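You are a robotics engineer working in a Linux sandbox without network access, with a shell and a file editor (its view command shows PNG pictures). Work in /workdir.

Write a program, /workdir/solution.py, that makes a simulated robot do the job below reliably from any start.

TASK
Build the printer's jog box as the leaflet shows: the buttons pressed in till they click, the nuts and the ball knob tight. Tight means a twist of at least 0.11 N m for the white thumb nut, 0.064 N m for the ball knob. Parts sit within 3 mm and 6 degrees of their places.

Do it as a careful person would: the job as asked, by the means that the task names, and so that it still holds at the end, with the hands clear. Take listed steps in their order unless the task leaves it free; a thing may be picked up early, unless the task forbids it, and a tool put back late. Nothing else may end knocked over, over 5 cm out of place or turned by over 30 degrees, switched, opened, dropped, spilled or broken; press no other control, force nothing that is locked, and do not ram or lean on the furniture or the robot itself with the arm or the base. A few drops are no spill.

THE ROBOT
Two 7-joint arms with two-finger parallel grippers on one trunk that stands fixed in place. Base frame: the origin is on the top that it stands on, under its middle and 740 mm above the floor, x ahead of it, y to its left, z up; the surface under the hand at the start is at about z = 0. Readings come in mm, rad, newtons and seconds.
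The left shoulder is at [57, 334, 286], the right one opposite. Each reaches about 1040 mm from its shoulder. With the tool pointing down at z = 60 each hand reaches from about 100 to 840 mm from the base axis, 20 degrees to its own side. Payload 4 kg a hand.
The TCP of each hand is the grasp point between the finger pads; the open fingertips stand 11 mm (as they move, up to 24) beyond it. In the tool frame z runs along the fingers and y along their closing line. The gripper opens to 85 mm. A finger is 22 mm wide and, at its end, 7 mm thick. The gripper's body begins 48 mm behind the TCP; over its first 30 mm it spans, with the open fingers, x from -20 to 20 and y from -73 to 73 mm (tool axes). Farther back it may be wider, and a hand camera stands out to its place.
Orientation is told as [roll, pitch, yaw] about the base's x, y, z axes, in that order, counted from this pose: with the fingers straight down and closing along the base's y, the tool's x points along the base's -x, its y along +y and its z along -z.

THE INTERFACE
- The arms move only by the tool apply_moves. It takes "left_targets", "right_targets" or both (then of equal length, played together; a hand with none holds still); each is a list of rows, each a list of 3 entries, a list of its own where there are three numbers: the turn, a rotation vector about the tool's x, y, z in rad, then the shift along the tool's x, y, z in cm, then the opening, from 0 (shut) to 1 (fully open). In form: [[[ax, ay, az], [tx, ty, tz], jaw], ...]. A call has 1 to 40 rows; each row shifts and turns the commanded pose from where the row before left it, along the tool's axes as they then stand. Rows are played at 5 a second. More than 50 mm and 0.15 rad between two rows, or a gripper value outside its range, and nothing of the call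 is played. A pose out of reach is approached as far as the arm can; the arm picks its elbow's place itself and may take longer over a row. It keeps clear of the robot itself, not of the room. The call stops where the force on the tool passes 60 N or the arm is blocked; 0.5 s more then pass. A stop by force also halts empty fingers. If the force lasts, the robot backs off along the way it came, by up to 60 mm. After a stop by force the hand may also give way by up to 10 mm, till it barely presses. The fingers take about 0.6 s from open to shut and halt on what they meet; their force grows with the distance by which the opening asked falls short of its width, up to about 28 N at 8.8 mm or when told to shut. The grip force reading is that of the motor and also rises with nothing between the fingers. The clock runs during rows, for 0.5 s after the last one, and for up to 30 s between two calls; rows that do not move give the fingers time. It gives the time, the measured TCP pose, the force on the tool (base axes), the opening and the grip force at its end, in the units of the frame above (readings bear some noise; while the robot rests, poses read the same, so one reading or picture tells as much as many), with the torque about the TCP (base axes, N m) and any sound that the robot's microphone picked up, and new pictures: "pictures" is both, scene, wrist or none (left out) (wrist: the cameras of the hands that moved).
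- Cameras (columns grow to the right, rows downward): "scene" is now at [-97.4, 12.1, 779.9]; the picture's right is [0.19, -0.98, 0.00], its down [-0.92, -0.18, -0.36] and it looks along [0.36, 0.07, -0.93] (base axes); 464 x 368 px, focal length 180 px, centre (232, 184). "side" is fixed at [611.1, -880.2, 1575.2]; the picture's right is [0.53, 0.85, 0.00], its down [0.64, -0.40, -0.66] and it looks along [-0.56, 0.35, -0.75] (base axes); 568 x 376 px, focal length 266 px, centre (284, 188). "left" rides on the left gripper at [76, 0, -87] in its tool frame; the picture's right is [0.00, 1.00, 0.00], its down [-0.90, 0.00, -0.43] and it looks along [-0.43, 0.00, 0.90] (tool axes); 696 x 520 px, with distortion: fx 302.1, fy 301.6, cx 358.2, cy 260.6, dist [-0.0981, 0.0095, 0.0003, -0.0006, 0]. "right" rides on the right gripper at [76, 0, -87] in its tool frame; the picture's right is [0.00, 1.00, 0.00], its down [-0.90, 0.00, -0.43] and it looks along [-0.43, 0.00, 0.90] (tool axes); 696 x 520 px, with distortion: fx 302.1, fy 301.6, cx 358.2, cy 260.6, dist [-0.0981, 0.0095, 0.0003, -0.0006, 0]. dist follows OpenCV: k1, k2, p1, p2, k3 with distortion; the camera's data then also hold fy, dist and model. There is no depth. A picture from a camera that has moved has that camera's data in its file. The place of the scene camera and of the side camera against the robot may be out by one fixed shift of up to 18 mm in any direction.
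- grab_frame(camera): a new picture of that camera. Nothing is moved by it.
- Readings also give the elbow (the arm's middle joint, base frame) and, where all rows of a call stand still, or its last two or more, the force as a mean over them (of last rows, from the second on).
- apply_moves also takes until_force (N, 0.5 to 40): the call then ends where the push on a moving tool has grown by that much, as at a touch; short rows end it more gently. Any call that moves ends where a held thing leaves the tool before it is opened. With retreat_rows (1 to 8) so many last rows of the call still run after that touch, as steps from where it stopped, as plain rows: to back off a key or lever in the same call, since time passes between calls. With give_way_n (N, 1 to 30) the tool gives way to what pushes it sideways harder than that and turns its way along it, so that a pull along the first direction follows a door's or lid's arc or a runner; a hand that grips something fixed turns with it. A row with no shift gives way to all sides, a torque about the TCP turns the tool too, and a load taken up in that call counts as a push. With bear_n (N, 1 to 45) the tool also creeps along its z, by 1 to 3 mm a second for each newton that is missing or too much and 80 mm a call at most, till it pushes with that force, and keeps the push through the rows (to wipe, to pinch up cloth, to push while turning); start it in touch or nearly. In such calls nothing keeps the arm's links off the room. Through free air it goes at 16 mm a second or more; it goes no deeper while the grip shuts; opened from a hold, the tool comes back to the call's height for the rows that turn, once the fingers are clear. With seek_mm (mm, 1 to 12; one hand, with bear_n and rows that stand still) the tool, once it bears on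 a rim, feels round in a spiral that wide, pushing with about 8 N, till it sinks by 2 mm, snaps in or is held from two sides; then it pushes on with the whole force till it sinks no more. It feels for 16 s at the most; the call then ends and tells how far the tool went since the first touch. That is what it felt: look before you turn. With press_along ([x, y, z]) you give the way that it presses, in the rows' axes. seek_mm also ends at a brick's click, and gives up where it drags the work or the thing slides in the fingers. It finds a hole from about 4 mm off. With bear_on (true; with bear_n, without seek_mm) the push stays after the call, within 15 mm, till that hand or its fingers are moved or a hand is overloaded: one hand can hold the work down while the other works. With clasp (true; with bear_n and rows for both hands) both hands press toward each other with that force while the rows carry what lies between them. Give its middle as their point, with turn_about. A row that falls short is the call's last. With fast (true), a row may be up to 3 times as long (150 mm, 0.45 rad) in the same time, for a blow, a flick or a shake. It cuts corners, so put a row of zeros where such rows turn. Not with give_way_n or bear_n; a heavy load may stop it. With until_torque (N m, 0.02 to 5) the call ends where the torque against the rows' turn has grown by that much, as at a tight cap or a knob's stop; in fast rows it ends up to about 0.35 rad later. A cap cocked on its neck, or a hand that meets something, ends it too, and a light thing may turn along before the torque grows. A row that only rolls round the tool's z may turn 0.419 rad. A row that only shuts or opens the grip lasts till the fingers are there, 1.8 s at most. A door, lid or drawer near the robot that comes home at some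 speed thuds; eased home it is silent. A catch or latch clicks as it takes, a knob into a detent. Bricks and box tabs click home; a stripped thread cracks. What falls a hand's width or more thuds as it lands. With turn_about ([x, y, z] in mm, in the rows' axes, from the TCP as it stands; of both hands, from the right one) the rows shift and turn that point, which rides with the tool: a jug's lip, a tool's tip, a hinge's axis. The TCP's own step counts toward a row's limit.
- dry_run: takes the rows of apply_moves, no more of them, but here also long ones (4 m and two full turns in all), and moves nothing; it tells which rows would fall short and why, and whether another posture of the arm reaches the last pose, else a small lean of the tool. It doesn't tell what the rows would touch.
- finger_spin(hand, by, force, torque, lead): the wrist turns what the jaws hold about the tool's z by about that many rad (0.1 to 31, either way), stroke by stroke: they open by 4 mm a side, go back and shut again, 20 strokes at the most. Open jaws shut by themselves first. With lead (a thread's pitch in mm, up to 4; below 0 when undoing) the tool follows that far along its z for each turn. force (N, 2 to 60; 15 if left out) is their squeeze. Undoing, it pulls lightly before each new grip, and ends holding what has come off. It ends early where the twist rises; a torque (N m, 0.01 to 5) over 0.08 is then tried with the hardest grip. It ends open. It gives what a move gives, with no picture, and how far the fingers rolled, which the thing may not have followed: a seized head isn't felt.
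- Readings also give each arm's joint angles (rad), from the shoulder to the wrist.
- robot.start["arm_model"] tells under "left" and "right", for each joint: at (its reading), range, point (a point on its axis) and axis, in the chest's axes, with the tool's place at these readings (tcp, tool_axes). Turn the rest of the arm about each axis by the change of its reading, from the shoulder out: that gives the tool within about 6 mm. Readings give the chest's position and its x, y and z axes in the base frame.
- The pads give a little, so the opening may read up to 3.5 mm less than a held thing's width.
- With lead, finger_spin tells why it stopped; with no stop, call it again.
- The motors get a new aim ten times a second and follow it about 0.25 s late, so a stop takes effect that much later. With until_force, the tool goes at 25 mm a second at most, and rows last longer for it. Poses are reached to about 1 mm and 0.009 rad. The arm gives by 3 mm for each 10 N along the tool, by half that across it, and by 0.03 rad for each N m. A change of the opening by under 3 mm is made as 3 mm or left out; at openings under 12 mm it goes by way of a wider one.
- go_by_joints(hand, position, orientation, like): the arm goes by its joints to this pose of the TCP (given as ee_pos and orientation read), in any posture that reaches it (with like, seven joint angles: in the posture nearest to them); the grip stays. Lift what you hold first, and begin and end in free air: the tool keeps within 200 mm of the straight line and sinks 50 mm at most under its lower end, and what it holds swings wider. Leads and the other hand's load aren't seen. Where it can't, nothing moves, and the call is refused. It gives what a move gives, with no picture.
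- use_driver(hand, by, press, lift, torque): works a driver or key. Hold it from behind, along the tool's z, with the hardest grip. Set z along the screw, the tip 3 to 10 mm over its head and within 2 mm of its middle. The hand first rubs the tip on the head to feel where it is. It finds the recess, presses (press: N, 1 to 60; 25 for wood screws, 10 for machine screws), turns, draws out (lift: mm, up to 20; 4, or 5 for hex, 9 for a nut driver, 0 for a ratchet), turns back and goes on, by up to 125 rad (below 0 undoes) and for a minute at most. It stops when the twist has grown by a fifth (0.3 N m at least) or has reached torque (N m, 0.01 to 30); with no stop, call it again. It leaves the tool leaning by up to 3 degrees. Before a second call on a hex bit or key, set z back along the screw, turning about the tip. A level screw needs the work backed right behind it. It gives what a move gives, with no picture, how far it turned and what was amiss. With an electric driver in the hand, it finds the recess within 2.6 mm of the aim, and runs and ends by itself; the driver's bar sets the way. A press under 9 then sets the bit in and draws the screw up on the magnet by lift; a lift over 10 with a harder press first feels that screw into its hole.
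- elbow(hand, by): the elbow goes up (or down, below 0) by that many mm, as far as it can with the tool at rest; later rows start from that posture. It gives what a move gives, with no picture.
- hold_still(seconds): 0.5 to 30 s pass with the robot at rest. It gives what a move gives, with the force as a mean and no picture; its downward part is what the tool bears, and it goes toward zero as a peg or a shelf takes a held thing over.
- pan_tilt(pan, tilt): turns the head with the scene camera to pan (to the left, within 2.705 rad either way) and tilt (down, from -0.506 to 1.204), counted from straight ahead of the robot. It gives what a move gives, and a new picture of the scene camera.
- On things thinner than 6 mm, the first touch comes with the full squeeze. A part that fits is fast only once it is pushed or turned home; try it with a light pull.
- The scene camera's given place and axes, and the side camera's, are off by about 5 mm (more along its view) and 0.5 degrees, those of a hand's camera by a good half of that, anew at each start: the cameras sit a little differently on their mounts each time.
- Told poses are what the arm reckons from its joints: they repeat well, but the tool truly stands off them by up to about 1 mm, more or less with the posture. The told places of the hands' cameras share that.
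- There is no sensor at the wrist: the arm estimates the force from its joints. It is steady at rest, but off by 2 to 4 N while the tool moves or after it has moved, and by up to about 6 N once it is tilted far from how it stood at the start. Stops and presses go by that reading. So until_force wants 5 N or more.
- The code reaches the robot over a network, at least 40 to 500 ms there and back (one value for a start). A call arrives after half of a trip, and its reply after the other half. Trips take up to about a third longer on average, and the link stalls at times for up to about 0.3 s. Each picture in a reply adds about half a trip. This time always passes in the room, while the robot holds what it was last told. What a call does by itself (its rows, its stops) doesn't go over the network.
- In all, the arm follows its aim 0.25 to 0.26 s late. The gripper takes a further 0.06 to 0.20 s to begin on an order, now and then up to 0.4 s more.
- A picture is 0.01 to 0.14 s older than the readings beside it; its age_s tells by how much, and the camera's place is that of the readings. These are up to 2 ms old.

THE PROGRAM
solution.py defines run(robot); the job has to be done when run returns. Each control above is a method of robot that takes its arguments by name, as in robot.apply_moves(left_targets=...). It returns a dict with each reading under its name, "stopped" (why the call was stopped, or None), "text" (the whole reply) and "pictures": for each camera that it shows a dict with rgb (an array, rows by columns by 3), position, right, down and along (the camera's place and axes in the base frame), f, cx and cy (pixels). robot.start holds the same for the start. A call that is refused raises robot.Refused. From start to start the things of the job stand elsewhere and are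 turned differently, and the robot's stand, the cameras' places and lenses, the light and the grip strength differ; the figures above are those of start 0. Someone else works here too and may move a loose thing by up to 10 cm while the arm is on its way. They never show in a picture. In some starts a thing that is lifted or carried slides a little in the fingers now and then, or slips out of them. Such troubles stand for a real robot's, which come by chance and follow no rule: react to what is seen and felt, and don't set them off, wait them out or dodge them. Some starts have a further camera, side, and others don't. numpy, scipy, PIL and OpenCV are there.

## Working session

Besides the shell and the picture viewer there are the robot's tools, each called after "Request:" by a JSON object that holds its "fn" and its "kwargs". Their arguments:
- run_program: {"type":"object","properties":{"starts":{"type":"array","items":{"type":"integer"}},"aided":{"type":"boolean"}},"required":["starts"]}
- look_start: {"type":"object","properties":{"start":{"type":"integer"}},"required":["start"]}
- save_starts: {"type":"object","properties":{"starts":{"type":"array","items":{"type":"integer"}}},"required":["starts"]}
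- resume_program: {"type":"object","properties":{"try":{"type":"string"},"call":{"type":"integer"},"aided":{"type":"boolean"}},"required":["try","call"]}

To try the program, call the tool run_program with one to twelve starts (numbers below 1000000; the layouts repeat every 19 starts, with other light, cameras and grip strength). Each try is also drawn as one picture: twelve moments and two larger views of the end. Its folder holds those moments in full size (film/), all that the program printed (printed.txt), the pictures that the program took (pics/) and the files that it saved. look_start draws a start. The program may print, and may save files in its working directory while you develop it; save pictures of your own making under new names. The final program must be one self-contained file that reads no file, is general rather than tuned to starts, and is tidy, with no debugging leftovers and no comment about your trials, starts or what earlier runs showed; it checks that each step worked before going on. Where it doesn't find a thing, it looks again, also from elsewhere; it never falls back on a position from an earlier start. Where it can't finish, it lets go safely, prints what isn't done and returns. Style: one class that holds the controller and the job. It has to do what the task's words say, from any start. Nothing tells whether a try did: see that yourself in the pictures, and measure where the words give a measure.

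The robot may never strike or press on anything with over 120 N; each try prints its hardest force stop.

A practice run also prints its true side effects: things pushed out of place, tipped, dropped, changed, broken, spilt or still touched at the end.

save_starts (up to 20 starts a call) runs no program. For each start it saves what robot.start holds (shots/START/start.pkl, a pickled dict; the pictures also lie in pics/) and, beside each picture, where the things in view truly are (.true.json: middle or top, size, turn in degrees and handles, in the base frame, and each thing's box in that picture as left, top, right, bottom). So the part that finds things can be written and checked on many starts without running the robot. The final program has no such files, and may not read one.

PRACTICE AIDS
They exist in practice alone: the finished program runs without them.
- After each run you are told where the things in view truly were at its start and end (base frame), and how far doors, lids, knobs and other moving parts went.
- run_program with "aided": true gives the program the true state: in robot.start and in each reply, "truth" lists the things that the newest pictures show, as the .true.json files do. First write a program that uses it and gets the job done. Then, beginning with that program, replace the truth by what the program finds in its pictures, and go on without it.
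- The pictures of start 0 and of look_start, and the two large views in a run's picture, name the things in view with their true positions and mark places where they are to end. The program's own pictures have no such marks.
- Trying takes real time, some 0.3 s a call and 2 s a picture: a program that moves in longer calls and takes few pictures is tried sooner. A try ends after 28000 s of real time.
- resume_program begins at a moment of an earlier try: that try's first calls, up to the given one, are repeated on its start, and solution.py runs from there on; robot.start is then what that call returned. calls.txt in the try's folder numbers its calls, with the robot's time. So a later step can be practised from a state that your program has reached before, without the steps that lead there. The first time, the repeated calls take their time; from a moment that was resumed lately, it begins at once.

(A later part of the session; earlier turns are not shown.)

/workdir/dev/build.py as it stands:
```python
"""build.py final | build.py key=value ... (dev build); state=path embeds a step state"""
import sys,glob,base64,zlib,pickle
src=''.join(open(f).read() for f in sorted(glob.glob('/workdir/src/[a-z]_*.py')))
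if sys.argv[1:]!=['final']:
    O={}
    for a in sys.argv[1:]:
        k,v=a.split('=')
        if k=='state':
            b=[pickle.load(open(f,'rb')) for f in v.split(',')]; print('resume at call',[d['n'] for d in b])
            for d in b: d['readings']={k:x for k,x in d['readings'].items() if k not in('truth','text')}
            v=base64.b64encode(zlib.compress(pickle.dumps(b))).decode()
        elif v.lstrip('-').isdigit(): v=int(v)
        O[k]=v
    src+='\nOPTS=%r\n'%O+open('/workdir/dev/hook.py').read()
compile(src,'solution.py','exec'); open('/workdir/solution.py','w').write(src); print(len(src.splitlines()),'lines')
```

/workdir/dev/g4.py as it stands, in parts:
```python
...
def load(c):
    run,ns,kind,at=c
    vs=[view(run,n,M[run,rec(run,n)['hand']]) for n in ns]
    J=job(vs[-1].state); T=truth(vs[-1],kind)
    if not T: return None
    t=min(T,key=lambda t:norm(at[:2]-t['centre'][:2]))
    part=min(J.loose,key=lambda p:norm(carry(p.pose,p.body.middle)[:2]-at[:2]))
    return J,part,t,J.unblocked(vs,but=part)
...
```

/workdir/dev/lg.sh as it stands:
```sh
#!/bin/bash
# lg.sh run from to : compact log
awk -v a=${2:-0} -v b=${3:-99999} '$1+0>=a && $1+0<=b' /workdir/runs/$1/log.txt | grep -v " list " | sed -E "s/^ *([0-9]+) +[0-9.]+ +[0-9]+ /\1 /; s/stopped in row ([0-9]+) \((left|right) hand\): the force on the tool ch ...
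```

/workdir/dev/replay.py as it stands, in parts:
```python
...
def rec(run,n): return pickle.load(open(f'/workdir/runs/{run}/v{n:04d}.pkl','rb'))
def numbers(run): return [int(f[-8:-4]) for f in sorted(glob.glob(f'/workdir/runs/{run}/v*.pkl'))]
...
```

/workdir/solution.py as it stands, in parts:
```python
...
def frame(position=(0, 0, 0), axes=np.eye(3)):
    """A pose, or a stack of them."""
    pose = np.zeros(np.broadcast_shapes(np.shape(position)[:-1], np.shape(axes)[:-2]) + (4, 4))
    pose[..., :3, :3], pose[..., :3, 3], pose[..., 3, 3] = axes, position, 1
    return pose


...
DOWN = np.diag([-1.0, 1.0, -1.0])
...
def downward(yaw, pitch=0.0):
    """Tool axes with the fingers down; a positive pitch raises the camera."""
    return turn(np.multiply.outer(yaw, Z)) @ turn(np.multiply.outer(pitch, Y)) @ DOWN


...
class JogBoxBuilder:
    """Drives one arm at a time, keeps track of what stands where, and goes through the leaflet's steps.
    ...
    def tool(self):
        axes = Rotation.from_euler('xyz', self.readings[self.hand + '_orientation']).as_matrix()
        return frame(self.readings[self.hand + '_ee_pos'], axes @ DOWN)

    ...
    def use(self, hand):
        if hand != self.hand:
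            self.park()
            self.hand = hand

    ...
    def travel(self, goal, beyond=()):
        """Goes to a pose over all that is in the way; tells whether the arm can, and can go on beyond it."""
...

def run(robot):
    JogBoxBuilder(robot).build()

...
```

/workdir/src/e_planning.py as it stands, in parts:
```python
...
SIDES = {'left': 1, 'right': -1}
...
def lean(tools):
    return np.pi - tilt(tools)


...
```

```bash
cd /workdir; W=200 dev/lg.sh 019_start59 54 152 | cut -c1-200 | head -60; echo; W=200 dev/lg.sh 019_start61 120 175 | head -30
```

```text
54 l mount left [-0.61,-2.25,-2.47] [5.4,3.6,1.9]
54 l mount right [-0.73,0.75,-0.68] [-2.1,-2.7,-1.3]
54 l ==== STEP 0 radio
60 l examined True radio [210.1,438.8,11.5] tilt 10 yaw -117.0 | TRUE d[1.1,-0.2,0.5] tilt 10 yaw 244.0 z[0.0,23.0] like 0.55
60 l stand_up radio
63 l grasp lean 19 rel 10 w 26 open 40
69 l settle 5 [[0.24,-0.11,-0.3]]
70 l mv 3 uf8 [211.1,445.7,30.3] [0.087,-0.328,-2.058] F [0.3,-0.8,0.4] w 39.6 
72 l grasped radio [209.9,438.9,11.5] tilt 10 yaw -117.2 | TRUE d[-0.1,-3.1,-22.5] tilt 10 yaw 243.0 z[23.0,46.0] w 26.0
75 l mv 10 uf6 [299.9,205.0,34.2] [0.005,-0.176,-2.096] F [0.5,-1.2,1.2] w 26.0 STOP10 
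83 l examined True radio [298.8,202.3,15.1] tilt 0 yaw 59.9 | TRUE d[0.8,0.3,0.1] tilt 0 yaw 240.0 z[8.0,22.0] like 0.44
86 l grasp lean 0 rel 0 w 26 open 40
88 l settle 1 [[-0.03,-0.25,0.3]]
89 l mv 3 uf8 [298.8,201.5,36.2] [0.0,0.002,-2.1] F [0.7,-0.3,-0.4] w 40.0 
91 l grasped radio [298.9,202.0,15.1] tilt 0 yaw 59.7 | TRUE d[-0.1,-1.0,-22.9] tilt 1 yaw 240.0 z[31.0,45.0] w 26.0
92 l DRY left hand would fall short: row 11,12,13,14,15,16,17 (row 11: joint 1 at its end (1 is at the shoulder); short by 14.0 mm and 0.07 rad; another posture of the arm reaches the last pose)
93 l DRY left hand would fall short: row 11,12,13,14,15,16,17 (row 11: joint 1 at its end (1 is at the shoulder); short by 14.0 mm and 0.07 rad; another posture of the arm reaches the last pose)
94 l DRY left hand would fall short: row 14,15,16,17,18,19,20 (row 14: joint 1 at its end (1 is at the shoulder); short by 8.0 mm and 0.122 rad; another posture of the arm reaches the last pose)
95 l DRY left hand would fall short: row 14,15,16,17,18,19,20 (row 14: joint 1 at its end (1 is at the shoulder); short by 8.0 mm and 0.157 rad; another posture of the arm reaches the last pose)
96 l mv 5 uf20 [298.9,202.4,79.5] [0.005,0.0,-2.098] F [-1.3,0.1,-0.2] w 26.0 
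99 l DRY left hand would fall short: row 11,12,13,14,15,16 (row 11: joint 1 at its end (1 is at the shoulder); short by 27.0 mm and 0.0 rad; another posture of the arm reaches the last pose)
100 l DRY left hand would fall short: row 11,12,13,14,15,16 (row 11: joint 1 at its end (1 is at the shoulder); short by 27.0 mm and 0.0 rad; another posture of the arm reaches the last pose)
101 l DRY left hand would fall short: row 21,22,23,24,25,26,27,28 (row 21: joint 1 at its end (1 is at the shoulder); short by 12.0 mm and 0.122 rad; another posture of the arm reaches the last pose)
102 l DRY left hand would fall short: row 21,22,23,24,25,26,27,28 (row 21: joint 1 at its end (1 is at the shoulder); short by 12.0 mm and 0.122 rad; another posture of the arm reaches the last pose)
103 l mv 5 uf20 [379.3,249.8,279.9] [0.0,0.004,-3.142] F [-0.3,-1.4,-0.3] w 26.0 
105 l SETBACK RuntimeError: there is no way for the arm
106 l DRY left hand would fall short: row 11,12,13,14,15,16,17,18,21,24 (row 11: joint 1 at its end (1 is at the shoulder); short by 29.0 mm and 0.035 rad; another posture of the arm reaches the last 
107 l DRY left hand would fall short: row 11,12,13,14,15,16,17,18,20,21,24 (row 11: joint 1 at its end (1 is at the shoulder); short by 29.0 mm and 0.035 rad; another posture of the arm reaches the la
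108 l DRY left hand would fall short: row 10,11,12,13,14,15,16,17,19,20,23 (row 10: joint 1 at its end (1 is at the shoulder); short by 10.0 mm and 0.0 rad; another posture of the arm reaches the last
109 l DRY left hand would fall short: row 10,11,12,13,14,15,16,17,19,20,23 (row 10: joint 1 at its end (1 is at the shoulder); short by 10.0 mm and 0.0 rad; another posture of the arm reaches the last
110 l DRY left hand would fall short: row 11,12,13,14,15,16,17,20,21,24 (row 11: joint 1 at its end (1 is at the shoulder); short by 29.0 mm and 0.07 rad; another posture of the arm reaches the last p
111 l DRY left hand would fall short: row 11,12,13,14,15,16,17,20,21,24 (row 11: joint 1 at its end (1 is at the shoulder); short by 29.0 mm and 0.07 rad; another posture of the arm reaches the last p
112 l DRY left hand would fall short: row 10,11,12,13,14,15,16,17,19,20,23 (row 10: joint 1 at its end (1 is at the shoulder); short by 10.0 mm and 0.0 rad; another posture of the arm reaches the last
113 l DRY left hand would fall short: row 10,11,12,13,14,15,16,17,19,20,23 (row 10: joint 1 at its end (1 is at the shoulder); short by 10.0 mm and 0.0 rad; another posture of the arm reaches the last
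114 l DRY left hand would fall short: row 11,12,13,14,15,16,17,19,20,21,24 (row 11: joint 1 at its end (1 is at the shoulder); short by 29.0 mm and 0.105 rad; another posture of the arm reaches the la
115 l DRY left hand would fall short: row 11,12,13,14,15,16,17,19,20,21,24 (row 11: joint 1 at its end (1 is at the shoulder); short by 29.0 mm and 0.105 rad; another posture of the arm reaches the la
118 l mv 10 uf6 [297.5,202.7,36.2] [-0.005,-0.003,-2.089] F [-1.3,-0.8,1.4] w 26.0 STOP10 
120 l salvage?
126 l examined True radio [297.9,203.1,15.0] tilt 0 yaw 60.4 | TRUE d[0.9,0.1,0.0] tilt 0 yaw 240.0 z[8.0,22.0] like 0.45
129 l grasp lean 0 rel 0 w 26 open 40
135 l settle 5 [[-0.03,0.32,-0.66]]
136 l mv 3 uf8 [297.8,202.9,36.8] [-0.002,0.002,-2.092] F [0.2,0.5,-0.3] w 40.8 
138 l grasped radio [298.1,202.9,15.0] tilt 0 yaw 60.3 | TRUE d[1.1,-0.1,-23.0] tilt 0 yaw 240.0 z[31.0,45.0] w 26.0
139 l DRY left hand would fall short: row 11,12,13,14,15,16,17 (row 11: joint 1 at its end (1 is at the shoulder); short by 12.0 mm and 0.052 rad; another posture of the arm reaches the last pose)
140 l DRY left hand would fall short: row 11,12,13,14,15,16,17 (row 11: joint 1 at its end (1 is at the shoulder); short by 10.0 mm and 0.052 rad; another posture of the arm reaches the last pose)
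141 l DRY left hand would fall short: row 14,15,16,17,18,19,20 (row 14: joint 1 at its end (1 is at the shoulder); short by 7.0 mm and 0.14 rad; another posture of the arm reaches the last pose)
142 l DRY left hand would fall short: row 15,16,17,18,19,20,21 (row 15: joint 1 at its end (1 is at the shoulder); short by 8.0 mm and 0.122 rad; another posture of the arm reaches the last pose)
143 l mv 5 uf20 [297.5,202.8,79.7] [-0.002,0.002,-2.093] F [-0.4,-1.2,-1.1] w 26.0 
146 l DRY left hand would fall short: row 11,12,13,14,15,16 (row 11: joint 1 at its end (1 is at the shoulder); short by 26.0 mm and 0.0 rad; another posture of the arm reaches the last pose)
147 l DRY left hand would fall short: row 11,12,13,14,15,16 (row 11: joint 1 at its end (1 is at the shoulder); short by 26.0 mm and 0.0 rad; another posture of the arm reaches the last pose)
148 l DRY left hand would fall short: row 21,22,23,24,25,26,27,28 (row 21: joint 1 at its end (1 is at the shoulder); short by 12.0 mm and 0.122 rad; another posture of the arm reaches the last pose)
149 l DRY left hand would fall short: row 21,22,23,24,25,26,27,28 (row 21: joint 1 at its end (1 is at the shoulder); short by 12.0 mm and 0.122 rad; another posture of the arm reaches the last pose)
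150 l mv 5 uf20 [379.8,250.5,279.7] [0.005,0.005,-3.135] F [-0.4,-1.7,0.3] w 26.0 
152 l SETBACK RuntimeError: there is no way for the arm

122 l examined True battery [137.8,230.6,7.1] tilt 0 yaw -107.8 | TRUE d[0.8,-0.4,-1.9] tilt 0 yaw 72.0 z[0.0,17.0] like 0.31
127 r grasp lean 0 rel 0 w 34 open 48
133 r settle 5 [[0.96,0.08,0.29]]
134 r mv 3 uf8 [136.9,229.5,26.4] [0.003,0.005,-1.895] F [1.3,1.1,0.5] w 48.3 
136 r grasped battery [137.2,229.8,7.1] tilt 0 yaw -108.4 | TRUE d[0.2,-1.2,-24.9] tilt 0 yaw 71.0 z[23.0,40.0] w 33.9
137 r DRY right hand would fall short: row 3,4,5 (row 3: the arm would meet the other arm; short by 21.0 mm and 0.0 rad; another posture of the arm reaches the last pose)
138 r DRY right hand would fall short: row 3,4,5 (row 3: the arm would meet the other arm; short by 21.0 mm and 0.0 rad; another posture of the arm reaches the last pose)
139 r DRY right hand would fall short: row 3,4,5 (row 3: the arm would meet the other arm; short by 21.0 mm and 0.0 rad; another posture of the arm reaches the last pose)
140 r DRY right hand would fall short: row 3,4,5 (row 3: the arm would meet the other arm; short by 21.0 mm and 0.0 rad; another posture of the arm reaches the last pose)
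141 r mv 5 uf20 [136.4,229.6,69.2] [0.004,0.005,-1.897] F [-0.3,1.7,-2.3] w 33.9 
142 r DRY right hand would fall short: row 2 (row 2: the arm would meet the other arm; short by 8.0 mm and 0.0 rad; another posture of the arm reaches the last pose)
143 r DRY right hand would fall short: row 2,3 (row 2: the arm would meet the other arm; short by 19.0 mm and 0.0 rad; another posture of the arm reaches the last pose)
144 r DRY right hand would fall short: row 2,3 (row 2: the arm would meet the other arm; short by 10.0 mm and 0.0 rad; another posture of the arm reaches the last pose)
145 r DRY right hand would fall short: row 2,3,4 (row 2: the arm would meet the other arm; short by 21.0 mm and 0.0 rad; another posture of the arm reaches the last pose)
146 r DRY right hand would fall short: row 2,3,4 (row 2: the arm would meet the other arm; short by 21.0 mm and 0.0 rad; another posture of the arm reaches the last pose)
147 r DRY right hand would fall short: row 2,3,4 (row 2: the arm would meet the other arm; short by 21.0 mm and 0.0 rad; another posture of the arm reaches the last pose)
148 r mv 5 uf20 [136.2,229.1,75.4] [0.003,0.005,-1.895] F [-0.3,2.0,-2.4] w 33.9 
149 r DRY right hand would fall short: row 1,2 (row 1: the arm would meet the other arm; short by 5.0 mm and 0.0 rad; another posture of the arm reaches the last pose)
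150 r DRY right hand would fall short: row 1,2,3 (row 1: the arm would meet the other arm; short by 7.0 mm and 0.0 rad; another posture of the arm reaches the last pose)
150 r SETBACK RuntimeError: there is no way for the arm
151 r DRY right hand would fall short: row 1,2 (row 1: the arm would meet the other arm; short by 5.0 mm and 0.0 rad; another posture of the arm reaches the last pose)
152 r DRY right hand would fall short: row 1,2,3 (row 1: the arm would meet the other arm; short by 7.0 mm and 0.0 rad; another posture of the arm reaches the last pose)
153 r DRY right hand would fall short: row 1,2 (row 1: the arm would meet the other arm; short by 5.0 mm and 0.0 rad; another posture of the arm reaches the last pose)
154 r DRY right hand would fall short: row 1,2,3 (row 1: the arm would meet the other arm; short by 7.0 mm and 0.0 rad; another posture of the arm reaches the last pose)
155 r DRY right hand would fall short: row 1,2,3,4 (row 1: the arm would meet the other arm; short by 6.0 mm and 0.0 rad; another posture of the arm reaches the last pose)
156 r DRY right hand would fall short: row 1,2,3 (row 1: the arm would meet the other arm; short by 7.0 mm and 0.0 rad; another posture of the arm reaches the last pose)
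157 r DRY right hand would fall short: row 1,2,3 (row 1: the arm would meet the other arm; short by 7.0 mm and 0.0 rad; another posture of the arm reaches the last pose)
158 r DRY right hand would fall short: row 1,2,3 (row 1: the arm would meet the other arm; short by 7.0 mm and 0.0 rad; another posture of the arm reaches the last pose)
159 r DRY right hand would fall short: row 1,2,3,4 (row 1: the arm would meet the other arm; short by 6.0 mm and 0.0 rad; another posture of the arm reaches the last pose)
160 r DRY right hand would fall short: row 1,2,3 (row 1: the arm would meet the other arm; short by 7.0 mm and 0.0 rad; another posture of the arm reaches the last pose)
```

```bash
cd /workdir/dev; grep -E " grasp lean" ../runs/019_start59/log.txt | cut -c1-150 | head -4; python - <<'E'
from replay import *
for run,lo,hi in (('019_start59',0,130),('019_start61',100,180)):
  print(run)
  for n in numbers(run):
    if lo<=n<=hi:
        r=rec(run,n); R=r['state']['readings']; h=r['hand']; T=r['tool']
        print(n,h[0],T[:3,3].round(),'lean %.0f'%np.degrees(lean(T)),np.round(R[h+'_joint angles'],2),np.round(R[h+'_elbow']))
import pickle
st=pickle.load(open('/workdir/shots/0/start.pkl','rb'))
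for j in st['arm_model']['left']['joints'] if 'joints' in st['arm_model']['left'] else [st['arm_model']['left']]: print(j)
E
W=200 ./lg.sh 019_start61 160 200 | grep -v DRY | head; echo; grep -h DRY ../runs/019*/log.txt | sed -E 's/.*\(row [0-9]+: //; s/; short.*//' | sort | uniq -c; for r in ../runs/019*; do echo $r $(grep -c DRY $r/log.txt); done
```

```text
  63  137.8  265 l grasp lean 19 rel 10 w 26 open 40 q [1.368, -1.049, 1.815, 2.409, 0.974, 0.981, -1.403] pred -0.44
  86  181.9  342 l grasp lean 0 rel 0 w 26 open 40 q [2.916, -0.62, 2.257, 2.429, 1.061, 0.545, -2.592] pred -1.94
 129  237.5  454 l grasp lean 0 rel 0 w 26 open 40 q [2.901, -0.62, 2.246, 2.435, 1.059, 0.541, -2.592] pred -1.93
 176  297.1  560 l grasp lean 0 rel 0 w 26 open 40 q [2.906, -0.616, 2.257, 2.424, 1.03, 0.545, -2.564] pred -1.93
019_start59
5 l [440. 210. 250.] lean 0 [ 2.51 -0.72  1.6   1.76  0.74  1.41  1.6 ] [287. 482. 606.]
8 l [260. 169. 251.] lean 6 [ 2.24 -0.15  1.38  2.09  0.22  1.18  0.6 ] [103. 368. 703.]
11 l [300. 280. 250.] lean 6 [ 1.59 -0.14  1.31  2.1   0.12  1.18 -0.29] [ 71. 383. 703.]
14 l [340. 370. 250.] lean 11 [ 1.67 -0.18  1.88  2.01  0.    1.17 -1.05] [ 81. 399. 701.]
19 r [ 441. -210.  248.] lean 0 [-0.03  0.32 -0.44  1.71  0.15  1.15  2.18] [ 188. -340.  687.]
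22 r [ 260. -170.  250.] lean 6 [ 0.28  0.01 -0.48  2.05  0.09  1.15  0.77] [  63. -335.  707.]
25 r [ 300. -280.  250.] lean 6 [ 0.    0.   -0.18  2.06 -0.02  1.18 -0.13] [  61. -335.  707.]
28 r [ 340. -371.  250.] lean 11 [-0.24  0.09  0.09  1.99 -0.18  1.19 -0.85] [  95. -344.  705.]
31 r [338.  52. 179.] lean 0 [ 0.76  0.53 -0.27  1.61  0.15  1.02 -2.23] [ 217. -189.  650.]
34 r [338.  51. 128.] lean 0 [ 0.56  0.67 -0.6   1.66  0.44  0.95 -1.08] [ 281. -199.  619.]
37 r [338.  51. 128.] lean 0 [ 0.38  0.8  -0.96  1.66  0.73  1.08  0.08] [ 340. -228.  583.]
40 r [338.  53. 178.] lean 0 [ 0.26  0.92 -1.33  1.59  0.91  1.36  1.34] [ 381. -254.  547.]
45 l [343.  49. 176.] lean 1 [ 3.06 -0.72  1.83  1.89  0.77  1.18 -2.85] [334. 338. 605.]
48 l [341.  49. 127.] lean 0 [ 3.06 -1.03  1.62  1.96  1.08  1.33 -1.72] [418. 347. 506.]
51 l [341.  49. 128.] lean 0 [ 3.06 -1.03  1.62  1.97  1.09  1.33 -0.32] [418. 347. 507.]
54 l [340.  49. 178.] lean 0 [ 3.06 -1.1   1.4   1.9   1.07  1.57  1.03] [433. 351. 481.]
57 l [248. 540.  83.] lean 0 [ 1.37 -1.2   1.45  2.37  1.23  1.39  0.2 ] [ -7. 713. 446.]
60 l [196. 475.  82.] lean 23 [ 1.   -0.9   1.83  2.43  0.74  0.8  -1.72] [-104.  613.  552.]
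64 l [213. 453.  53.] lean 19 [ 1.37 -1.05  1.82  2.41  0.97  0.98 -1.4 ] [  0. 687. 501.]
80 l [302. 210.  95.] lean 0 [ 2.74 -0.53  2.08  2.39  0.81  0.65 -2.47] [256. 398. 652.]
83 l [285. 104.  95.] lean 23 [ 2.92 -1.08  1.8   1.97  0.75  1.21 -1.47] [422. 397. 489.]
87 l [299. 202.  55.] lean 0 [ 2.92 -0.62  2.26  2.43  1.06  0.55 -2.59] [298. 368. 631.]
123 l [300. 209.  95.] lean 0 [ 2.74 -0.53  2.06  2.39  0.82  0.65 -2.49] [258. 399. 651.]
126 l [283. 105.  96.] lean 23 [ 2.92 -1.08  1.78  1.98  0.75  1.22 -1.47] [423. 399. 488.]
130 l [297. 202.  56.] lean 0 [ 2.9  -0.62  2.25  2.44  1.06  0.54 -2.59] [297. 372. 631.]
019_start61
102 r [340. -63.  53.] lean 0 [ 0.13  0.84 -0.96  2.02  0.98  0.84 -1.68] [ 369. -297.  570.]
119 l [175. 215.  83.] lean 23 [ 0.1   0.55 -0.68  2.37  0.28  0.74 -0.62] [275. 316. 647.]
122 l [140. 191.  83.] lean 23 [ 0.64  0.61 -0.86  2.38  0.64  0.89 -0.46] [256. 194. 633.]
128 r [135. 226.  47.] lean 0 [ 0.94  1.16 -1.09  1.37  1.04  1.23 -0.86] [294. -25. 458.]
{'at': [-0.61697, 0.58154, -1.18316, 1.38963, 0.53372, 1.51582, 2.60874], 'range': [[-3.05433, 3.05433], [-2.19911, 2.19911], [-3.05433, 3.05433], [0.03491, 2.53073], [-3.05433, 3.05433], [-2.04204, 2.04204], [-3.05433, 3.05433]], 'point': [[60.0, 330.0, -128.3], [56.9, 334.4, 0.0], [147.5, 406.4, 175.8], [239.1, 468.5, 354.9], [415.9, 358.3, 346.9], [507.0, 304.6, 341.2], [507.1, 304.2, 173.8]], 'axis': [[0.0, 0.0, -1.0], [-0.5786, 0.8156, 0.0], [0.448, 0.3178, 0.8356], [0.4122, 0.756, -0.5085], [0.8611, -0.5057, -0.0537], [0.5064, 0.8623, -0.0005], [0.0008, -0.0011, -1.0]], 'slides': [False, False, False, False, False, False, False], 'tcp': [507.2, 304.1, 31.7], 'tool_axes': [[-1.0, -0.0019, -0.0008], [-0.0019, 1.0, -0.0011], [0.0008, -0.0011, -1.0]]}
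171 r mv 5 uf20 [136.2,229.1,75.2] [0.003,0.005,-1.895] F [-0.2,2.0,-2.4] w 33.9 
194 r mv 5 uf20 [136.2,229.1,75.3] [0.003,0.005,-1.895] F [-0.4,2.0,-2.5] w 33.9 
197 r mv 19 uf6 [135.9,229.4,26.4] [0.003,0.003,-1.895] F [-1.0,0.4,0.9] w 33.9 STOP14 
199 r salvage?

    160 joint 1 at its end (1 is at the shoulder)
     83 the arm would meet the other arm
../runs/019_start57 0
../runs/019_start58 2
../runs/019_start59 160
../runs/019_start61 80
../runs/019_start62 0
../runs/019_start65 1
../runs/019_start73 0
../runs/019_start75 0
```

```bash
cd /workdir/dev; python - <<'E'
from replay import *
import pickle
for i in range(19):
    st=pickle.load(open(f'/workdir/shots/{i}/start.pkl','rb'))
    print(i,*[str(np.round(st[h+'_joint angles'][:3],1)) for h in SIDES],end=' | ' if i%2==0 else '\n')
print()
Q={h:[] for h in SIDES}
for run in sorted(os.listdir('/workdir/runs')):
    if run[:3] in('016','017','018','019'):
        P=set()
        for n in numbers(run):
            r=rec(run,n); R=r['state']['readings']; h=r['hand']; o='left' if h=='right' else 'right'
            if run!='019_start59': Q[h].append(R[h+'_joint angles'][:3])
            if abs(abs(R[o+'_ee_pos'][1])-560)<5: P.add((o[0],)+tuple((np.round(np.array(R[o+'_elbow'])/40)*40).astype(int).tolist())+tuple(np.round(R[o+'_joint angles'][:3],1).tolist()))
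        if run[:3]=='019': print(run,sorted(P))
for h in SIDES:
    q=np.array(Q[h]); print(h,len(q),np.percentile(q,[0,0.2,1,50,99,99.8,100],axis=0).round(2).T.tolist()); print(' q2<-.3:',np.percentile(q[q[:,1]<-.3],[0,10,50,90,100],axis=0).round(2).T.tolist(),(q[:,1]<-.3).sum())
E
W=200 ./lg.sh 019_start61 199 230 | grep -E "grasp|ENTER"
```

```text
0 [-0.6  0.6 -1.2] [ 0.   0.4 -0.7] | 1 [-0.   0.5  0.7] [ 0.6  0.3 -0.2]
2 [-0.5  0.5 -1. ] [ 0.1  0.4 -0.6] | 3 [ 0.3  0.  -0.3] [-0.   0.4 -0.7]
4 [ 0.2  0.3 -0.4] [-0.5  0.6 -1.2] | 5 [ 0.1  0.3 -0.5] [-0.7  0.6 -1.4]
6 [-0.1  0.4 -0.8] [-0.5  0.6 -0.9] | 7 [-0.8  0.6 -1.4] [ 0.5  0.2 -0.3]
8 [-0.6  0.4 -1.3] [-0.   0.4 -0.6] | 9 [ 0.1  0.4 -0.5] [-0.7  0.6 -1.4]
10 [0.2 0.3 0.6] [ 0.3  0.4 -0.4] | 11 [-0.2  0.3 -0.7] [-0.5  0.5 -1.2]
12 [-0.6  0.5 -1.5] [-0.4  0.6 -1.1] | 13 [-0.8  0.5 -1.4] [ 0.4  0.2 -0.3]
14 [-0.3  0.3 -0.5] [ 0.6  0.3 -0.2] | 15 [-0.6  0.5 -1.1] [ 0.   0.4 -0.6]
16 [ 0.1  0.3 -0.5] [-0.5  0.5 -1.2] | 17 [-0.1  0.3 -0.7] [-0.6  0.6 -1.2]
18 [-0.   0.3 -0.6] [-0.2  0.3 -0.8] | 
019_start57 [('l', 80, 400, 680, -1.3, 0.2, -0.7), ('l', 80, 400, 720, -0.9, 0.2, -0.2), ('l', 80, 440, 680, -1.5, 0.3, -1.0), ('l', 120, 360, 720, -0.7, 0.2, 0.0), ('l', 120, 400, 720, -0.9, 0.2, -0.2), ('l', 120, 400, 720, -0.8, 0.2, -0.1), ('r', 0, -600, 640, -1.7, 0.7, -1.6), ('r', 40, -600, 640, -1.7, 0.7, -1.6), ('r', 80, -400, 680, -1.2, 0.2, -0.6), ('r', 80, -400, 680, -1.2, 0.2, -0.5), ('r', 80, -400, 680, -1.1, 0.2, -0.5), ('r', 80, -400, 720, -1.1, 0.2, -0.4), ('r', 120, -400, 720, -0.7, 0.2, -0.0), ('r', 120, -360, 720, -0.7, 0.2, -0.0)]
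019_start58 [('l', 40, 520, 640, -1.7, 0.5, -1.4), ('l', 40, 520, 680, -1.7, 0.4, -1.3), ('l', 120, 360, 720, -0.5, 0.2, 0.3), ('l', 120, 400, 720, -0.8, 0.2, -0.2), ('r', 80, -440, 680, -1.5, 0.3, -0.9), ('r', 80, -400, 680, -1.2, 0.2, -0.6), ('r', 120, -400, 720, -0.8, 0.2, -0.1), ('r', 160, -320, 680, -0.0, 0.2, 0.8)]
019_start59 [('l', 40, 480, 680, 1.4, -0.3, 1.9), ('l', 40, 520, 640, 1.4, -0.5, 1.7), ('l', 80, 440, 680, 1.5, -0.3, 2.1), ('r', 0, -560, 640, -1.7, 0.7, -1.6), ('r', 80, -440, 680, -1.3, 0.2, -0.7), ('r', 120, -400, 720, -0.8, 0.2, -0.1), ('r', 120, -360, 720, -0.7, 0.2, 0.0)]
019_start61 [('l', 80, 400, 720, -1.0, 0.2, -0.4), ('l', 120, 360, 720, -0.6, 0.2, 0.1), ('l', 120, 360, 720, -0.6, 0.2, 0.2), ('l', 120, 360, 720, -0.5, 0.2, 0.3), ('l', 120, 400, 720, -0.9, 0.2, -0.2), ('l', 120, 400, 720, -0.8, 0.2, -0.1), ('r', 40, -680, 520, -1.6, 1.0, -1.9), ('r', 40, -560, 640, -1.7, 0.6, -1.5), ('r', 40, -480, 680, -1.6, 0.4, -1.2), ('r', 80, -440, 680, -1.5, 0.3, -1.0), ('r', 80, -440, 680, -1.4, 0.3, -0.9), ('r', 80, -440, 680, -1.4, 0.3, -0.8), ('r', 80, -400, 680, -1.2, 0.2, -0.5)]
019_start62 [('l', 80, 400, 680, -1.2, 0.2, -0.5), ('l', 80, 400, 680, -1.1, 0.2, -0.4), ('l', 120, 360, 680, -0.5, 0.2, 0.3), ('l', 120, 360, 720, -0.5, 0.2, 0.2), ('l', 120, 360, 720, -0.5, 0.2, 0.3), ('l', 120, 360, 720, -0.3, 0.2, 0.4), ('r', 0, -600, 600, -1.7, 0.7, -1.6), ('r', 40, -640, 600, -1.7, 0.8, -1.7), ('r', 80, -440, 680, -1.3, 0.2, -0.7), ('r', 80, -400, 680, -1.3, 0.2, -0.7), ('r', 80, -400, 720, -0.9, 0.2, -0.2), ('r', 120, -360, 720, -0.5, 0.2, 0.2)]
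019_start65 [('l', 0, 600, 600, -1.7, 0.7, -1.6), ('l', 40, 520, 680, -1.7, 0.5, -1.3), ('l', 80, 440, 680, -1.5, 0.3, -1.0), ('l', 80, 440, 680, -1.4, 0.3, -0.9), ('l', 120, 360, 720, -0.5, 0.2, 0.3), ('r', 0, -600, 600, -1.7, 0.7, -1.6), ('r', 40, -640, 600, -1.7, 0.8, -1.7), ('r', 40, -520, 640, -1.7, 0.5, -1.5), ('r', 80, -400, 680, -1.2, 0.2, -0.6), ('r', 80, -400, 720, -0.9, 0.2, -0.3), ('r', 120, -400, 720, -0.9, 0.2, -0.2)]
019_start73 [('l', 120, 360, 720, -0.7, 0.2, 0.1), ('l', 120, 360, 720, -0.6, 0.2, 0.1), ('l', 120, 360, 720, -0.6, 0.2, 0.2), ('l', 120, 360, 720, -0.5, 0.2, 0.2), ('r', 40, -680, 520, -1.6, 1.0, -1.9), ('r', 40, -560, 640, -1.7, 0.6, -1.5), ('r', 80, -440, 680, -1.4, 0.2, -0.8)]
019_start75 [('l', 40, 520, 680, -1.6, 0.4, -1.3), ('l', 40, 560, 640, -1.7, 0.6, -1.5), ('l', 80, 400, 680, -1.0, 0.2, -0.4), ('l', 80, 440, 680, -1.5, 0.3, -0.9), ('l', 80, 440, 680, -1.4, 0.3, -0.9), ('l', 120, 360, 720, -0.5, 0.2, 0.2), ('l', 120, 400, 720, -0.7, 0.2, 0.0), ('r', 40, -680, 520, -1.6, 1.0, -1.9), ('r', 40, -560, 640, -1.7, 0.6, -1.5), ('r', 40, -520, 680, -1.6, 0.4, -1.3), ('r', 80, -400, 680, -1.1, 0.2, -0.5), ('r', 80, -400, 680, -1.1, 0.2, -0.4), ('r', 80, -400, 720, -1.0, 0.2, -0.4), ('r', 80, -400, 720, -1.0, 0.2, -0.3)]
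left 2846 [[-2.4, -1.87, -1.69, 0.19, 1.12, 1.31, 1.86], [-0.02, -0.02, -0.01, 0.45, 1.38, 1.49, 1.68], [-2.15, -1.86, -1.8, -0.66, 0.68, 0.83, 0.95]]Traceback (most recent call last):
  File "<stdin>", line 17, in <module>
    return _quantile_unchecked(
        a, q, axis, out, overwrite_input, method, keepdims, weights)
    return _ureduce(a,
                    func=_quantile_ureduce_func,
    ...<5 lines>...
                    overwrite_input=overwrite_input,
                    method=method)
    r = func(a, **kwargs)
    result = _quantile(arr,
                       quantiles=q,
    ...<2 lines>...
                       out=out,
                       weights=wgt)
    slices_having_nans = np.isnan(arr[-1, ...])
                                  ~~~^^^^^^^^^
IndexError: index -1 is out of bounds for axis 0 with size 0
```

Request:
{"fn": "save_starts", "kwargs": {"starts": [59,60,63,64,66,67,68,69,70,71,72,74,76,77,78,79,80,81,82,83]}}

```text
shots/59: start.pkl, pics/000_scene.true.json, pics/000_right.true.json, pics/000_left.true.json, pics/000_side.true.json
shots/60: start.pkl, pics/000_scene.true.json, pics/000_right.true.json, pics/000_left.true.json, pics/000_side.true.json
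shots/63: start.pkl, pics/000_scene.true.json, pics/000_right.true.json, pics/000_left.true.json, pics/000_side.true.json
shots/64: start.pkl, pics/000_scene.true.json, pics/000_right.true.json, pics/000_left.true.json, pics/000_side.true.json
shots/66: start.pkl, pics/000_scene.true.json, pics/000_right.true.json, pics/000_left.true.json, pics/000_side.true.json
shots/67: start.pkl, pics/000_scene.true.json, pics/000_right.true.json, pics/000_left.true.json, pics/000_side.true.json
shots/68: start.pkl, pics/000_scene.true.json, pics/000_right.true.json, pics/000_left.true.json, pics/000_side.true.json
shots/69: start.pkl, pics/000_scene.true.json, pics/000_right.true.json, pics/000_left.true.json, pics/000_side.true.json
shots/70: start.pkl, pics/000_scene.true.json, pics/000_right.true.json, pics/000_left.true.json, pics/000_side.true.json
shots/71: start.pkl, pics/000_scene.true.json, pics/000_right.true.json, pics/000_left.true.json, pics/000_side.true.json
shots/72: start.pkl, pics/000_scene.true.json, pics/000_right.true.json, pics/000_left.true.json, pics/000_side.true.json
shots/74: start.pkl, pics/000_scene.true.json, pics/000_right.true.json, pics/000_left.true.json, pics/000_side.true.json
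shots/76: start.pkl, pics/000_scene.true.json, pics/000_right.true.json, pics/000_left.true.json, pics/000_side.true.json
shots/77: start.pkl, pics/000_scene.true.json, pics/000_right.true.json, pics/000_left.true.json, pics/000_side.true.json
shots/78: start.pkl, pics/000_scene.true.json, pics/000_right.true.json, pics/000_left.true.json, pics/000_side.true.json
shots/79: start.pkl, pics/000_scene.true.json, pics/000_right.true.json, pics/000_left.true.json, pics/000_side.true.json
shots/80: start.pkl, pics/000_scene.true.json, pics/000_right.true.json, pics/000_left.true.json, pics/000_side.true.json
shots/81: start.pkl, pics/000_scene.true.json, pics/000_right.true.json, pics/000_left.true.json, pics/000_side.true.json
shots/82: start.pkl, pics/000_scene.true.json, pics/000_right.true.json, pics/000_left.true.json, pics/000_side.true.json
shots/83: start.pkl, pics/000_scene.true.json, pics/000_right.true.json, pics/000_left.true.json, pics/000_side.true.json
```

```bash
cd /workdir/dev; python - <<'E'
import pickle,glob,os,numpy as np
for i in sorted(int(x) for x in os.listdir('/workdir/shots') if x.isdigit()):
    st=pickle.load(open(f'/workdir/shots/{i}/start.pkl','rb'))
    q=[np.array(st[h+'_joint angles']) for h in ('left','right')]
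    odd=any(a[1]<0.1 or abs(a[0])>1 or a[5]<0.8 or abs(a[4])>1.2 for a in q)
    if odd or i==60: print(i,*[np.round(a,1) for a in q],st['left_ee_pos'],st['right_ee_pos'])
E
head -8 ../runs/019_start59/calls.txt | cut -c1-200
```

```text
3 [ 0.3  0.  -0.3  1.7  0.   1.4  2.6] [-0.   0.4 -0.7  1.5  0.2  1.4  2.5] [339.2, 163.7, 357.4] [438.8, -137.3, 320.0]
59 [ 2.3 -0.8  1.4  1.7  0.8  1.6  2.2] [ 0.1  0.4 -0.6  1.5  0.2  1.3  2.4] [460.4, 289.4, 283.1] [448.4, -103.1, 292.5]
60 [ 0.   0.3 -0.5  1.6  0.2  1.3  2.6] [ 0.   0.4 -0.7  1.5  0.2  1.3  2.4] [431.0, 160.9, 291.4] [440.6, -130.7, 297.6]
1 2.0 s dry_run
2 6.0 s apply_moves
3 6.2 s dry_run
4 8.5 s apply_moves
5 8.8 s grab_frame
6 9.2 s dry_run
7 12.3 s apply_moves
8 12.5 s grab_frame
```

```bash
cd /workdir/dev; W=170 ./lg.sh 019_start61 199 300 | grep -v DRY | head -20; grep -c DRY ../runs/019_start61/log.txt; python - <<'E'
from replay import *
Q=[]
for run in sorted(os.listdir('/workdir/runs')):
    if run[:3] in('016','017','018','019') and run!='019_start59':
        for n in numbers(run):
            r=rec(run,n); Q.append(r['state']['readings'][r['hand']+'_joint angles'])
print(np.percentile(Q,[0,0.2,50,99.8,100],axis=0).round(2))
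r=rec('019_start61',128)['state']['readings']; print(r['left_elbow'],r['left_joint angles'],r['right_elbow'])
for run,n in (('019_start57',19),('019_start58',19),('019_start59',19),('019_start57',5),('019_start58',5),('019_start75',45)):
    r=rec(run,n)['state']['readings']; print([(r[h+'_ee_pos'],r[h+'_orientation'][2],r[h+'_joint angles']) for h in SIDES if abs(r[h+'_ee_pos'][1])>550])
E
```

```text
199 r salvage?
220 r mv 5 uf20 [136.6,229.2,75.4] [0.003,0.003,-1.895] F [-0.6,-0.1,-2.5] w 85.1 
230 l examined True battery [137.9,230.4,6.9] tilt 0 yaw -108.5 | TRUE d[0.9,-0.6,-2.1] tilt 0 yaw 71.0 z[0.0,17.0] like 0.32
235 r grasp lean 0 rel 0 w 34 open 48
238 r settle 2 [[0.14,-0.1,-0.58]]
239 r mv 3 uf8 [137.4,229.5,27.2] [-0.003,-0.004,-1.904] F [-0.6,1.8,1.6] w 48.3 
241 r grasped battery [137.4,229.4,6.9] tilt 0 yaw -109.0 | TRUE d[-0.6,-0.6,-25.1] tilt 0 yaw 71.0 z[23.0,40.0] w 33.9
246 r mv 5 uf20 [136.9,228.9,70.2] [-0.004,0.005,-1.904] F [0.4,0.5,-1.7] w 33.9 
251 r held battery [306.6,-8.4,113.0] tilt 0 yaw 179.0 | TRUE d[-1.4,-0.4,-2.0] tilt 0 yaw -1.0 z[106.0,123.0] slid [0.28,0.79,-0.04] [-0.0,-0.0,6.0] like 0.17
251 r case [340.44,-0.32,7.88] moved [-0.12,0.18]  -0.1 | TRUE d[0.4,-0.3,0.5] tilt 0 yaw 0.0 z[8.0,65.0] sup 0.57
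253 r mv 7 uf10 [339.0,-7.3,62.2] [0.0,0.002,-3.135] F [0.5,1.4,0.3] w 33.9 
255 r held battery [340.9,-8.4,34.0] tilt 0 yaw -179.7 | TRUE d[-0.1,-0.4,-2.0] tilt 1 yaw 0.0 z[27.0,44.0] slid [0.43,-0.03,-0.01] [0.0,0.0,-4.0] like 0.15
255 r case [340.3,-0.36,8.19] moved [-0.13,-0.04]  -0.1 | TRUE d[0.3,-0.4,0.5] tilt 0 yaw 0.0 z[8.0,65.0] sup 0.54
256 r settle 1 [[0.3,0.03,-0.11]]
257 r mv 10 uf6 [340.1,-7.1,46.8] [-0.004,0.009,3.14] F [-1.6,0.2,0.1] w 33.9 STOP8 
257 r peck 1 tool xy [0.73,-0.63] yaw -2.0 over entry -1.7
259 r held battery [340.0,-9.2,33.6] tilt 0 yaw 179.9 | TRUE d[-1.0,-0.2,-1.4] tilt 1 yaw 0.0 z[26.0,44.0] slid [0.19,-0.17,-0.02] [-0.0,-0.0,-2.0] like 0.15
259 r case [340.25,-0.21,8.01] moved [-0.05,0.15]  -0.1 | TRUE d[0.2,-0.2,0.5] tilt 0 yaw 0.0 z[8.0,65.0] sup 0.56
260 r settle 1 [[-0.12,0.2,-0.3]]
261 r mv 10 uf6 [340.7,-6.9,47.3] [0.004,-0.002,3.14] F [0.7,1.2,0.8] w 33.9 STOP9 
80
[[-2.4  -0.02 -2.15  0.51 -0.78 -1.94 -3.08]
 [-1.81 -0.02 -1.98  0.83 -0.62 -1.88 -3.06]
 [ 0.05  0.51 -0.74  1.99  0.37  1.15 -0.2 ]
 [ 2.02  1.48  2.11  2.43  2.68  1.89  3.06]
 [ 2.04  1.68  2.15  2.51  2.7   2.05  3.07]]
[100.1, 388.0, 700.9] [-0.885, 0.169, -0.197, 1.833, 0.033, 1.141, 0.154] [294.0, -24.9, 457.9]
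[([329.3, 560.1, 259.7], -2.094, [-0.906, 0.176, -0.229, 1.831, 0.044, 1.141, -0.384])]Traceback (most recent call last):
  File "<stdin>", line 10, in <module>
  File "/workdir/dev/replay.py", line 5, in rec
    def rec(run,n): return pickle.load(open(f'/workdir/runs/{run}/v{n:04d}.pkl','rb'))
                                       ~~~~^^^^^^^^^^^^^^^^^^^^^^^^^^^^^^^^^^^^^^^^^^
FileNotFoundError: [Errno 2] No such file or directory: '/workdir/runs/019_start58/v0019.pkl'
```

```bash
cd /workdir/dev; python - <<'E'
from replay import *
for run in sorted(os.listdir('/workdir/runs')):
    if run[:3] in('013','016','017','018','019'):
        o=[];w=[]
        for n in numbers(run):
            r=rec(run,n); q=r['state']['readings'][r['hand']+'_joint angles']
            if q[5]<0: o.append((n,r['hand'][0],r['tool'][:3,3].round().astype(int).tolist(),round(np.degrees(lean(r['tool']))),np.round(q,1).tolist()))
            if q[0]>1.7: w.append(n)
        if o or w: print(run,len(o),len(numbers(run)),[x[0] for x in o][:30],o[:2],'q1>1.7:',w[:10])
E
```

```text
018_start39 1 105 [446] [(446, 'l', [341, 52, 90], 44, [1.9, 0.8, 0.8, 2.5, -0.6, -0.3, -0.8])] q1>1.7: [446]
018_start8 221 417 [137, 142, 232, 235, 238, 241, 244, 247, 285, 288, 291, 294, 297, 300, 303, 329, 332, 335, 338, 341, 344, 367, 370, 376, 381, 384, 387, 390, 393, 431] [(137, 'r', [404, -278, 102], 0, [0.7, 0.5, 0.7, 2.1, 2.6, -0.7, -2.8]), (142, 'r', [403, -82, 100], 0, [1.4, 0.8, 1.2, 1.9, 2.3, -1.1, -2.9])] q1>1.7: [241, 303, 338, 387, 449, 484, 548, 595, 630, 679]
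019_start59 0 61 [] [] q1>1.7: [5, 8, 45, 48, 51, 54, 80, 83, 87, 123]
```

```bash
cd /workdir; cat > /tmp/exp.py <<'E'

def run(robot):
    d=JogBoxBuilder(robot)
    def q(): return np.round(d.readings[d.hand+'_joint angles'],2).tolist()
    def go(tool,like,note):
        t0=d.readings['t']
        try:
            d.readings=robot.go_by_joints(hand=d.hand,position=tool[:3,3].tolist(),orientation=Rotation.from_matrix(tool[:3,:3]@DOWN).as_euler('xyz').tolist(),like=[float(x) for x in like])
            print(note,'OK',q(),'%.1fs'%(d.readings['t']-t0),d.readings['stopped'],np.round(d.tool()[:3,3]-tool[:3,3]))
        except robot.Refused as e: print(note,'REFUSED',q(),str(e)[:200])
    d.use('left')
    for hand in ('left','right'):
        d.use(hand); s=SIDES[hand]
        N=frame((380,250*s,260),downward(np.pi)); d.travel(N); print(hand,q())
        usual=[0.2,0.2,-0.3,1.9,0,1.15,0]
        go(N,usual,'shoulder reset')
        go(N,[0.2,0.2,-0.3,1.9,2.9,-1.15,2.9],'flip wrist vertical')
        L=frame((520,330*s,330),downward(np.pi,0.7*1)); 
        for p in (0.7,-0.7):
            L=frame((520,330*s,330),downward(np.pi,p))
            if L[0,2]>0: break
        print('lean',d.travel(L),q())
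        go(L,[0.2,0.2,-0.3,1.9,2.9,-.5,2.9],'flip wrist leaning')
        print(d.travel(N),q())
        go(N,usual,'unflip vertical')
        print(d.travel(L),q())
        go(N,usual,'unflip from leaning to vertical')
        print(d.travel(L),q())
        go(L,usual,'unflip leaning')
        print(d.travel(N),q())
        go(N,[2.9,-0.3,2.6,1.9,0,1.15,0],'flip shoulder')
        go(N,usual,'shoulder reset')
E
python dev/build.py final; python - <<'E'
s=open('/workdir/solution.py').read(); s=s[:s.rindex('def run(robot)')]+open('/tmp/exp.py').read(); open('/workdir/solution.py','w').write(s)
E
```

```text
1772 lines
```

Request:
{"fn": "run_program", "kwargs": {"starts": [59], "aided": true}}

```text
start 59: the program ran to its end; ended at 153 s after 46 calls; force stops 0; side effects: none; picture: runs/021_start59/film.png
truly, at the start (base frame, mm): joystick unit middle [102.0, 180.0, 39.0], turned -114.0 degrees; battery block middle [210.0, 265.0, 17.0], turned -180.0 degrees; radio module middle [209.0, 439.0, 11.0], turned 154.0 degrees; button panel middle [407.0, 300.0, 33.0], turned -90.0 degrees; dust collar middle [469.0, -370.0, 6.0], turned 141.0 degrees; white thumb nut middle [473.0, -82.0, 15.0], turned -85.0 degrees; white thumb nut middle [473.0, 28.0, 15.0], turned 85.0 degrees; ball knob middle [464.0, -203.0, 23.0], turned 162.0 degrees; green push button middle [238.0, -119.0, 22.0], turned 142.0 degrees; yellow push button middle [211.0, -292.0, 22.0], turned -137.0 degrees; black push button middle [271.0, -305.0, 22.0], turned -151.0 degrees; stop button middle [211.0, -170.0, 28.0], turned -168.0 degrees; jog box leaflet middle [610.0, -35.0, 133.0], turned -87.0 degrees; jog box case middle [340.0, 50.0, 36.0], turned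 -90.0 degrees; jog box parts board middle [340.0, 50.0, 10.0], turned -90.0 degrees; trial print middle [680.0, 550.0, 45.0], turned -76.0 degrees
truly, at the end (base frame, mm): joystick unit middle [102.0, 180.0, 39.0], turned -114.0 degrees; battery block middle [210.0, 265.0, 17.0], turned -180.0 degrees; radio module middle [209.0, 439.0, 11.0], turned 154.0 degrees; button panel middle [407.0, 300.0, 33.0], turned -90.0 degrees; dust collar middle [469.0, -370.0, 6.0], turned 141.0 degrees; white thumb nut middle [473.0, -82.0, 15.0], turned -85.0 degrees; white thumb nut middle [473.0, 28.0, 15.0], turned 85.0 degrees; ball knob middle [464.0, -203.0, 23.0], turned 162.0 degrees; white push button middle [60.0, -128.0, 14.0], turned -41.0 degrees; green push button middle [238.0, -119.0, 22.0], turned 142.0 degrees; yellow push button middle [211.0, -292.0, 22.0], turned -137.0 degrees; black push button middle [271.0, -305.0, 22.0], turned -151.0 degrees; stop button middle [211.0, -170.0, 28.0], turned -168.0 degrees; jog box leaflet middle [610.0, -35.0, 133.0], turned -87.0 degrees; jog box case middle [340.0, 50.0, 36.0], turned -90.0 degrees; jog box parts board middle [340.0, 50.0, 10.0], turned -90.0 degrees
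left [2.42, -0.16, 2.1, 1.93, 0.15, 1.13, -0.37]
shoulder reset OK [0.2, 0.11, -0.05, 1.9, 0.01, 1.13, -0.25] 6.6s None [ 0. -0.  0.]
flip wrist vertical OK [0.83, 0.11, 0.66, 1.92, 3.07, -1.13, 2.99] 13.3s None [ 0. -0.  0.]
lean True [1.12, 0.91, 2.22, 2.1, 1.79, -1.45, -1.87]
flip wrist leaning OK [0.06, -0.05, 0.06, 2.08, 0.0, 0.41, 0.0] 8.6s None [0. 0. 0.]
True [0.18, 0.11, -0.07, 1.9, 0.01, 1.13, -0.25]
unflip vertical OK [0.18, 0.11, -0.07, 1.9, 0.01, 1.13, -0.25] 1.0s None [0. 0. 0.]
True [0.06, -0.05, 0.06, 2.08, 0.0, 0.41, -0.0]
unflip from leaning to vertical OK [0.19, 0.11, -0.06, 1.9, 0.01, 1.13, -0.25] 3.0s None [ 0. -0.  0.]
True [0.06, -0.05, 0.08, 2.08, -0.02, 0.41, 0.03]
unflip leaning OK [0.07, -0.05, 0.07, 2.08, -0.02, 0.42, 0.02] 1.3s None [ 0. -0.  0.]
True [0.18, 0.11, -0.07, 1.91, 0.01, 1.12, -0.26]
flip shoulder OK [0.0, 0.12, -0.26, 1.89, 0.04, 1.13, -0.29] 7.4s None [ 0. -0. -0.]
shoulder reset OK [0.1, 0.12, -0.16, 1.9, 0.02, 1.13, -0.27] 1.3s None [ 0. -0.  0.]
right [0.62, 0.11, 0.42, 1.92, -0.04, 1.13, -0.18]
shoulder reset OK [0.19, 0.11, -0.06, 1.9, 0.01, 1.13, -0.26] 2.3s None [ 0. -0. -0.]
flip wrist vertical OK [0.85, 0.12, 0.68, 1.92, 3.07, -1.13, 3.0] 13.2s None [-0.  0. -0.]
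lean True [1.12, 0.91, 2.22, 2.1, 1.79, -1.45, -1.88]
flip wrist leaning OK [0.18, -0.06, 0.18, 2.09, 0.03, 0.41, -0.03] 8.1s None [-0.  0.  0.]
True [0.18, 0.11, -0.07, 1.9, 0.01, 1.14, -0.25]
unflip vertical OK [0.18, 0.11, -0.07, 1.9, 0.01, 1.13, -0.25] 0.9s None [-0. -0. -1.]
True [0.06, -0.05, 0.07, 2.08, -0.02, 0.41, 0.02]
unflip from leaning to vertical OK [0.19, 0.11, -0.06, 1.91, 0.01, 1.12, -0.25] 3.0s None [-0.  0. -0.]
True [0.07, -0.05, 0.07, 2.08, 0.02, 0.42, -0.01]
unflip leaning OK [0.07, -0.05, 0.07, 2.08, 0.02, 0.42, -0.01] 1.3s None [ 0. -0.  0.]
True [0.18, 0.11, -0.06, 1.9, 0.0, 1.13, -0.24]
flip shoulder OK [2.69, -0.12, 2.45, 1.92, 0.08, 1.13, -0.28] 7.3s None [ 0. -0.  0.]
shoulder reset OK [0.16, 0.11, -0.09, 1.9, 0.02, 1.13, -0.26] 7.5s None [ 0. -0.  0.]
```

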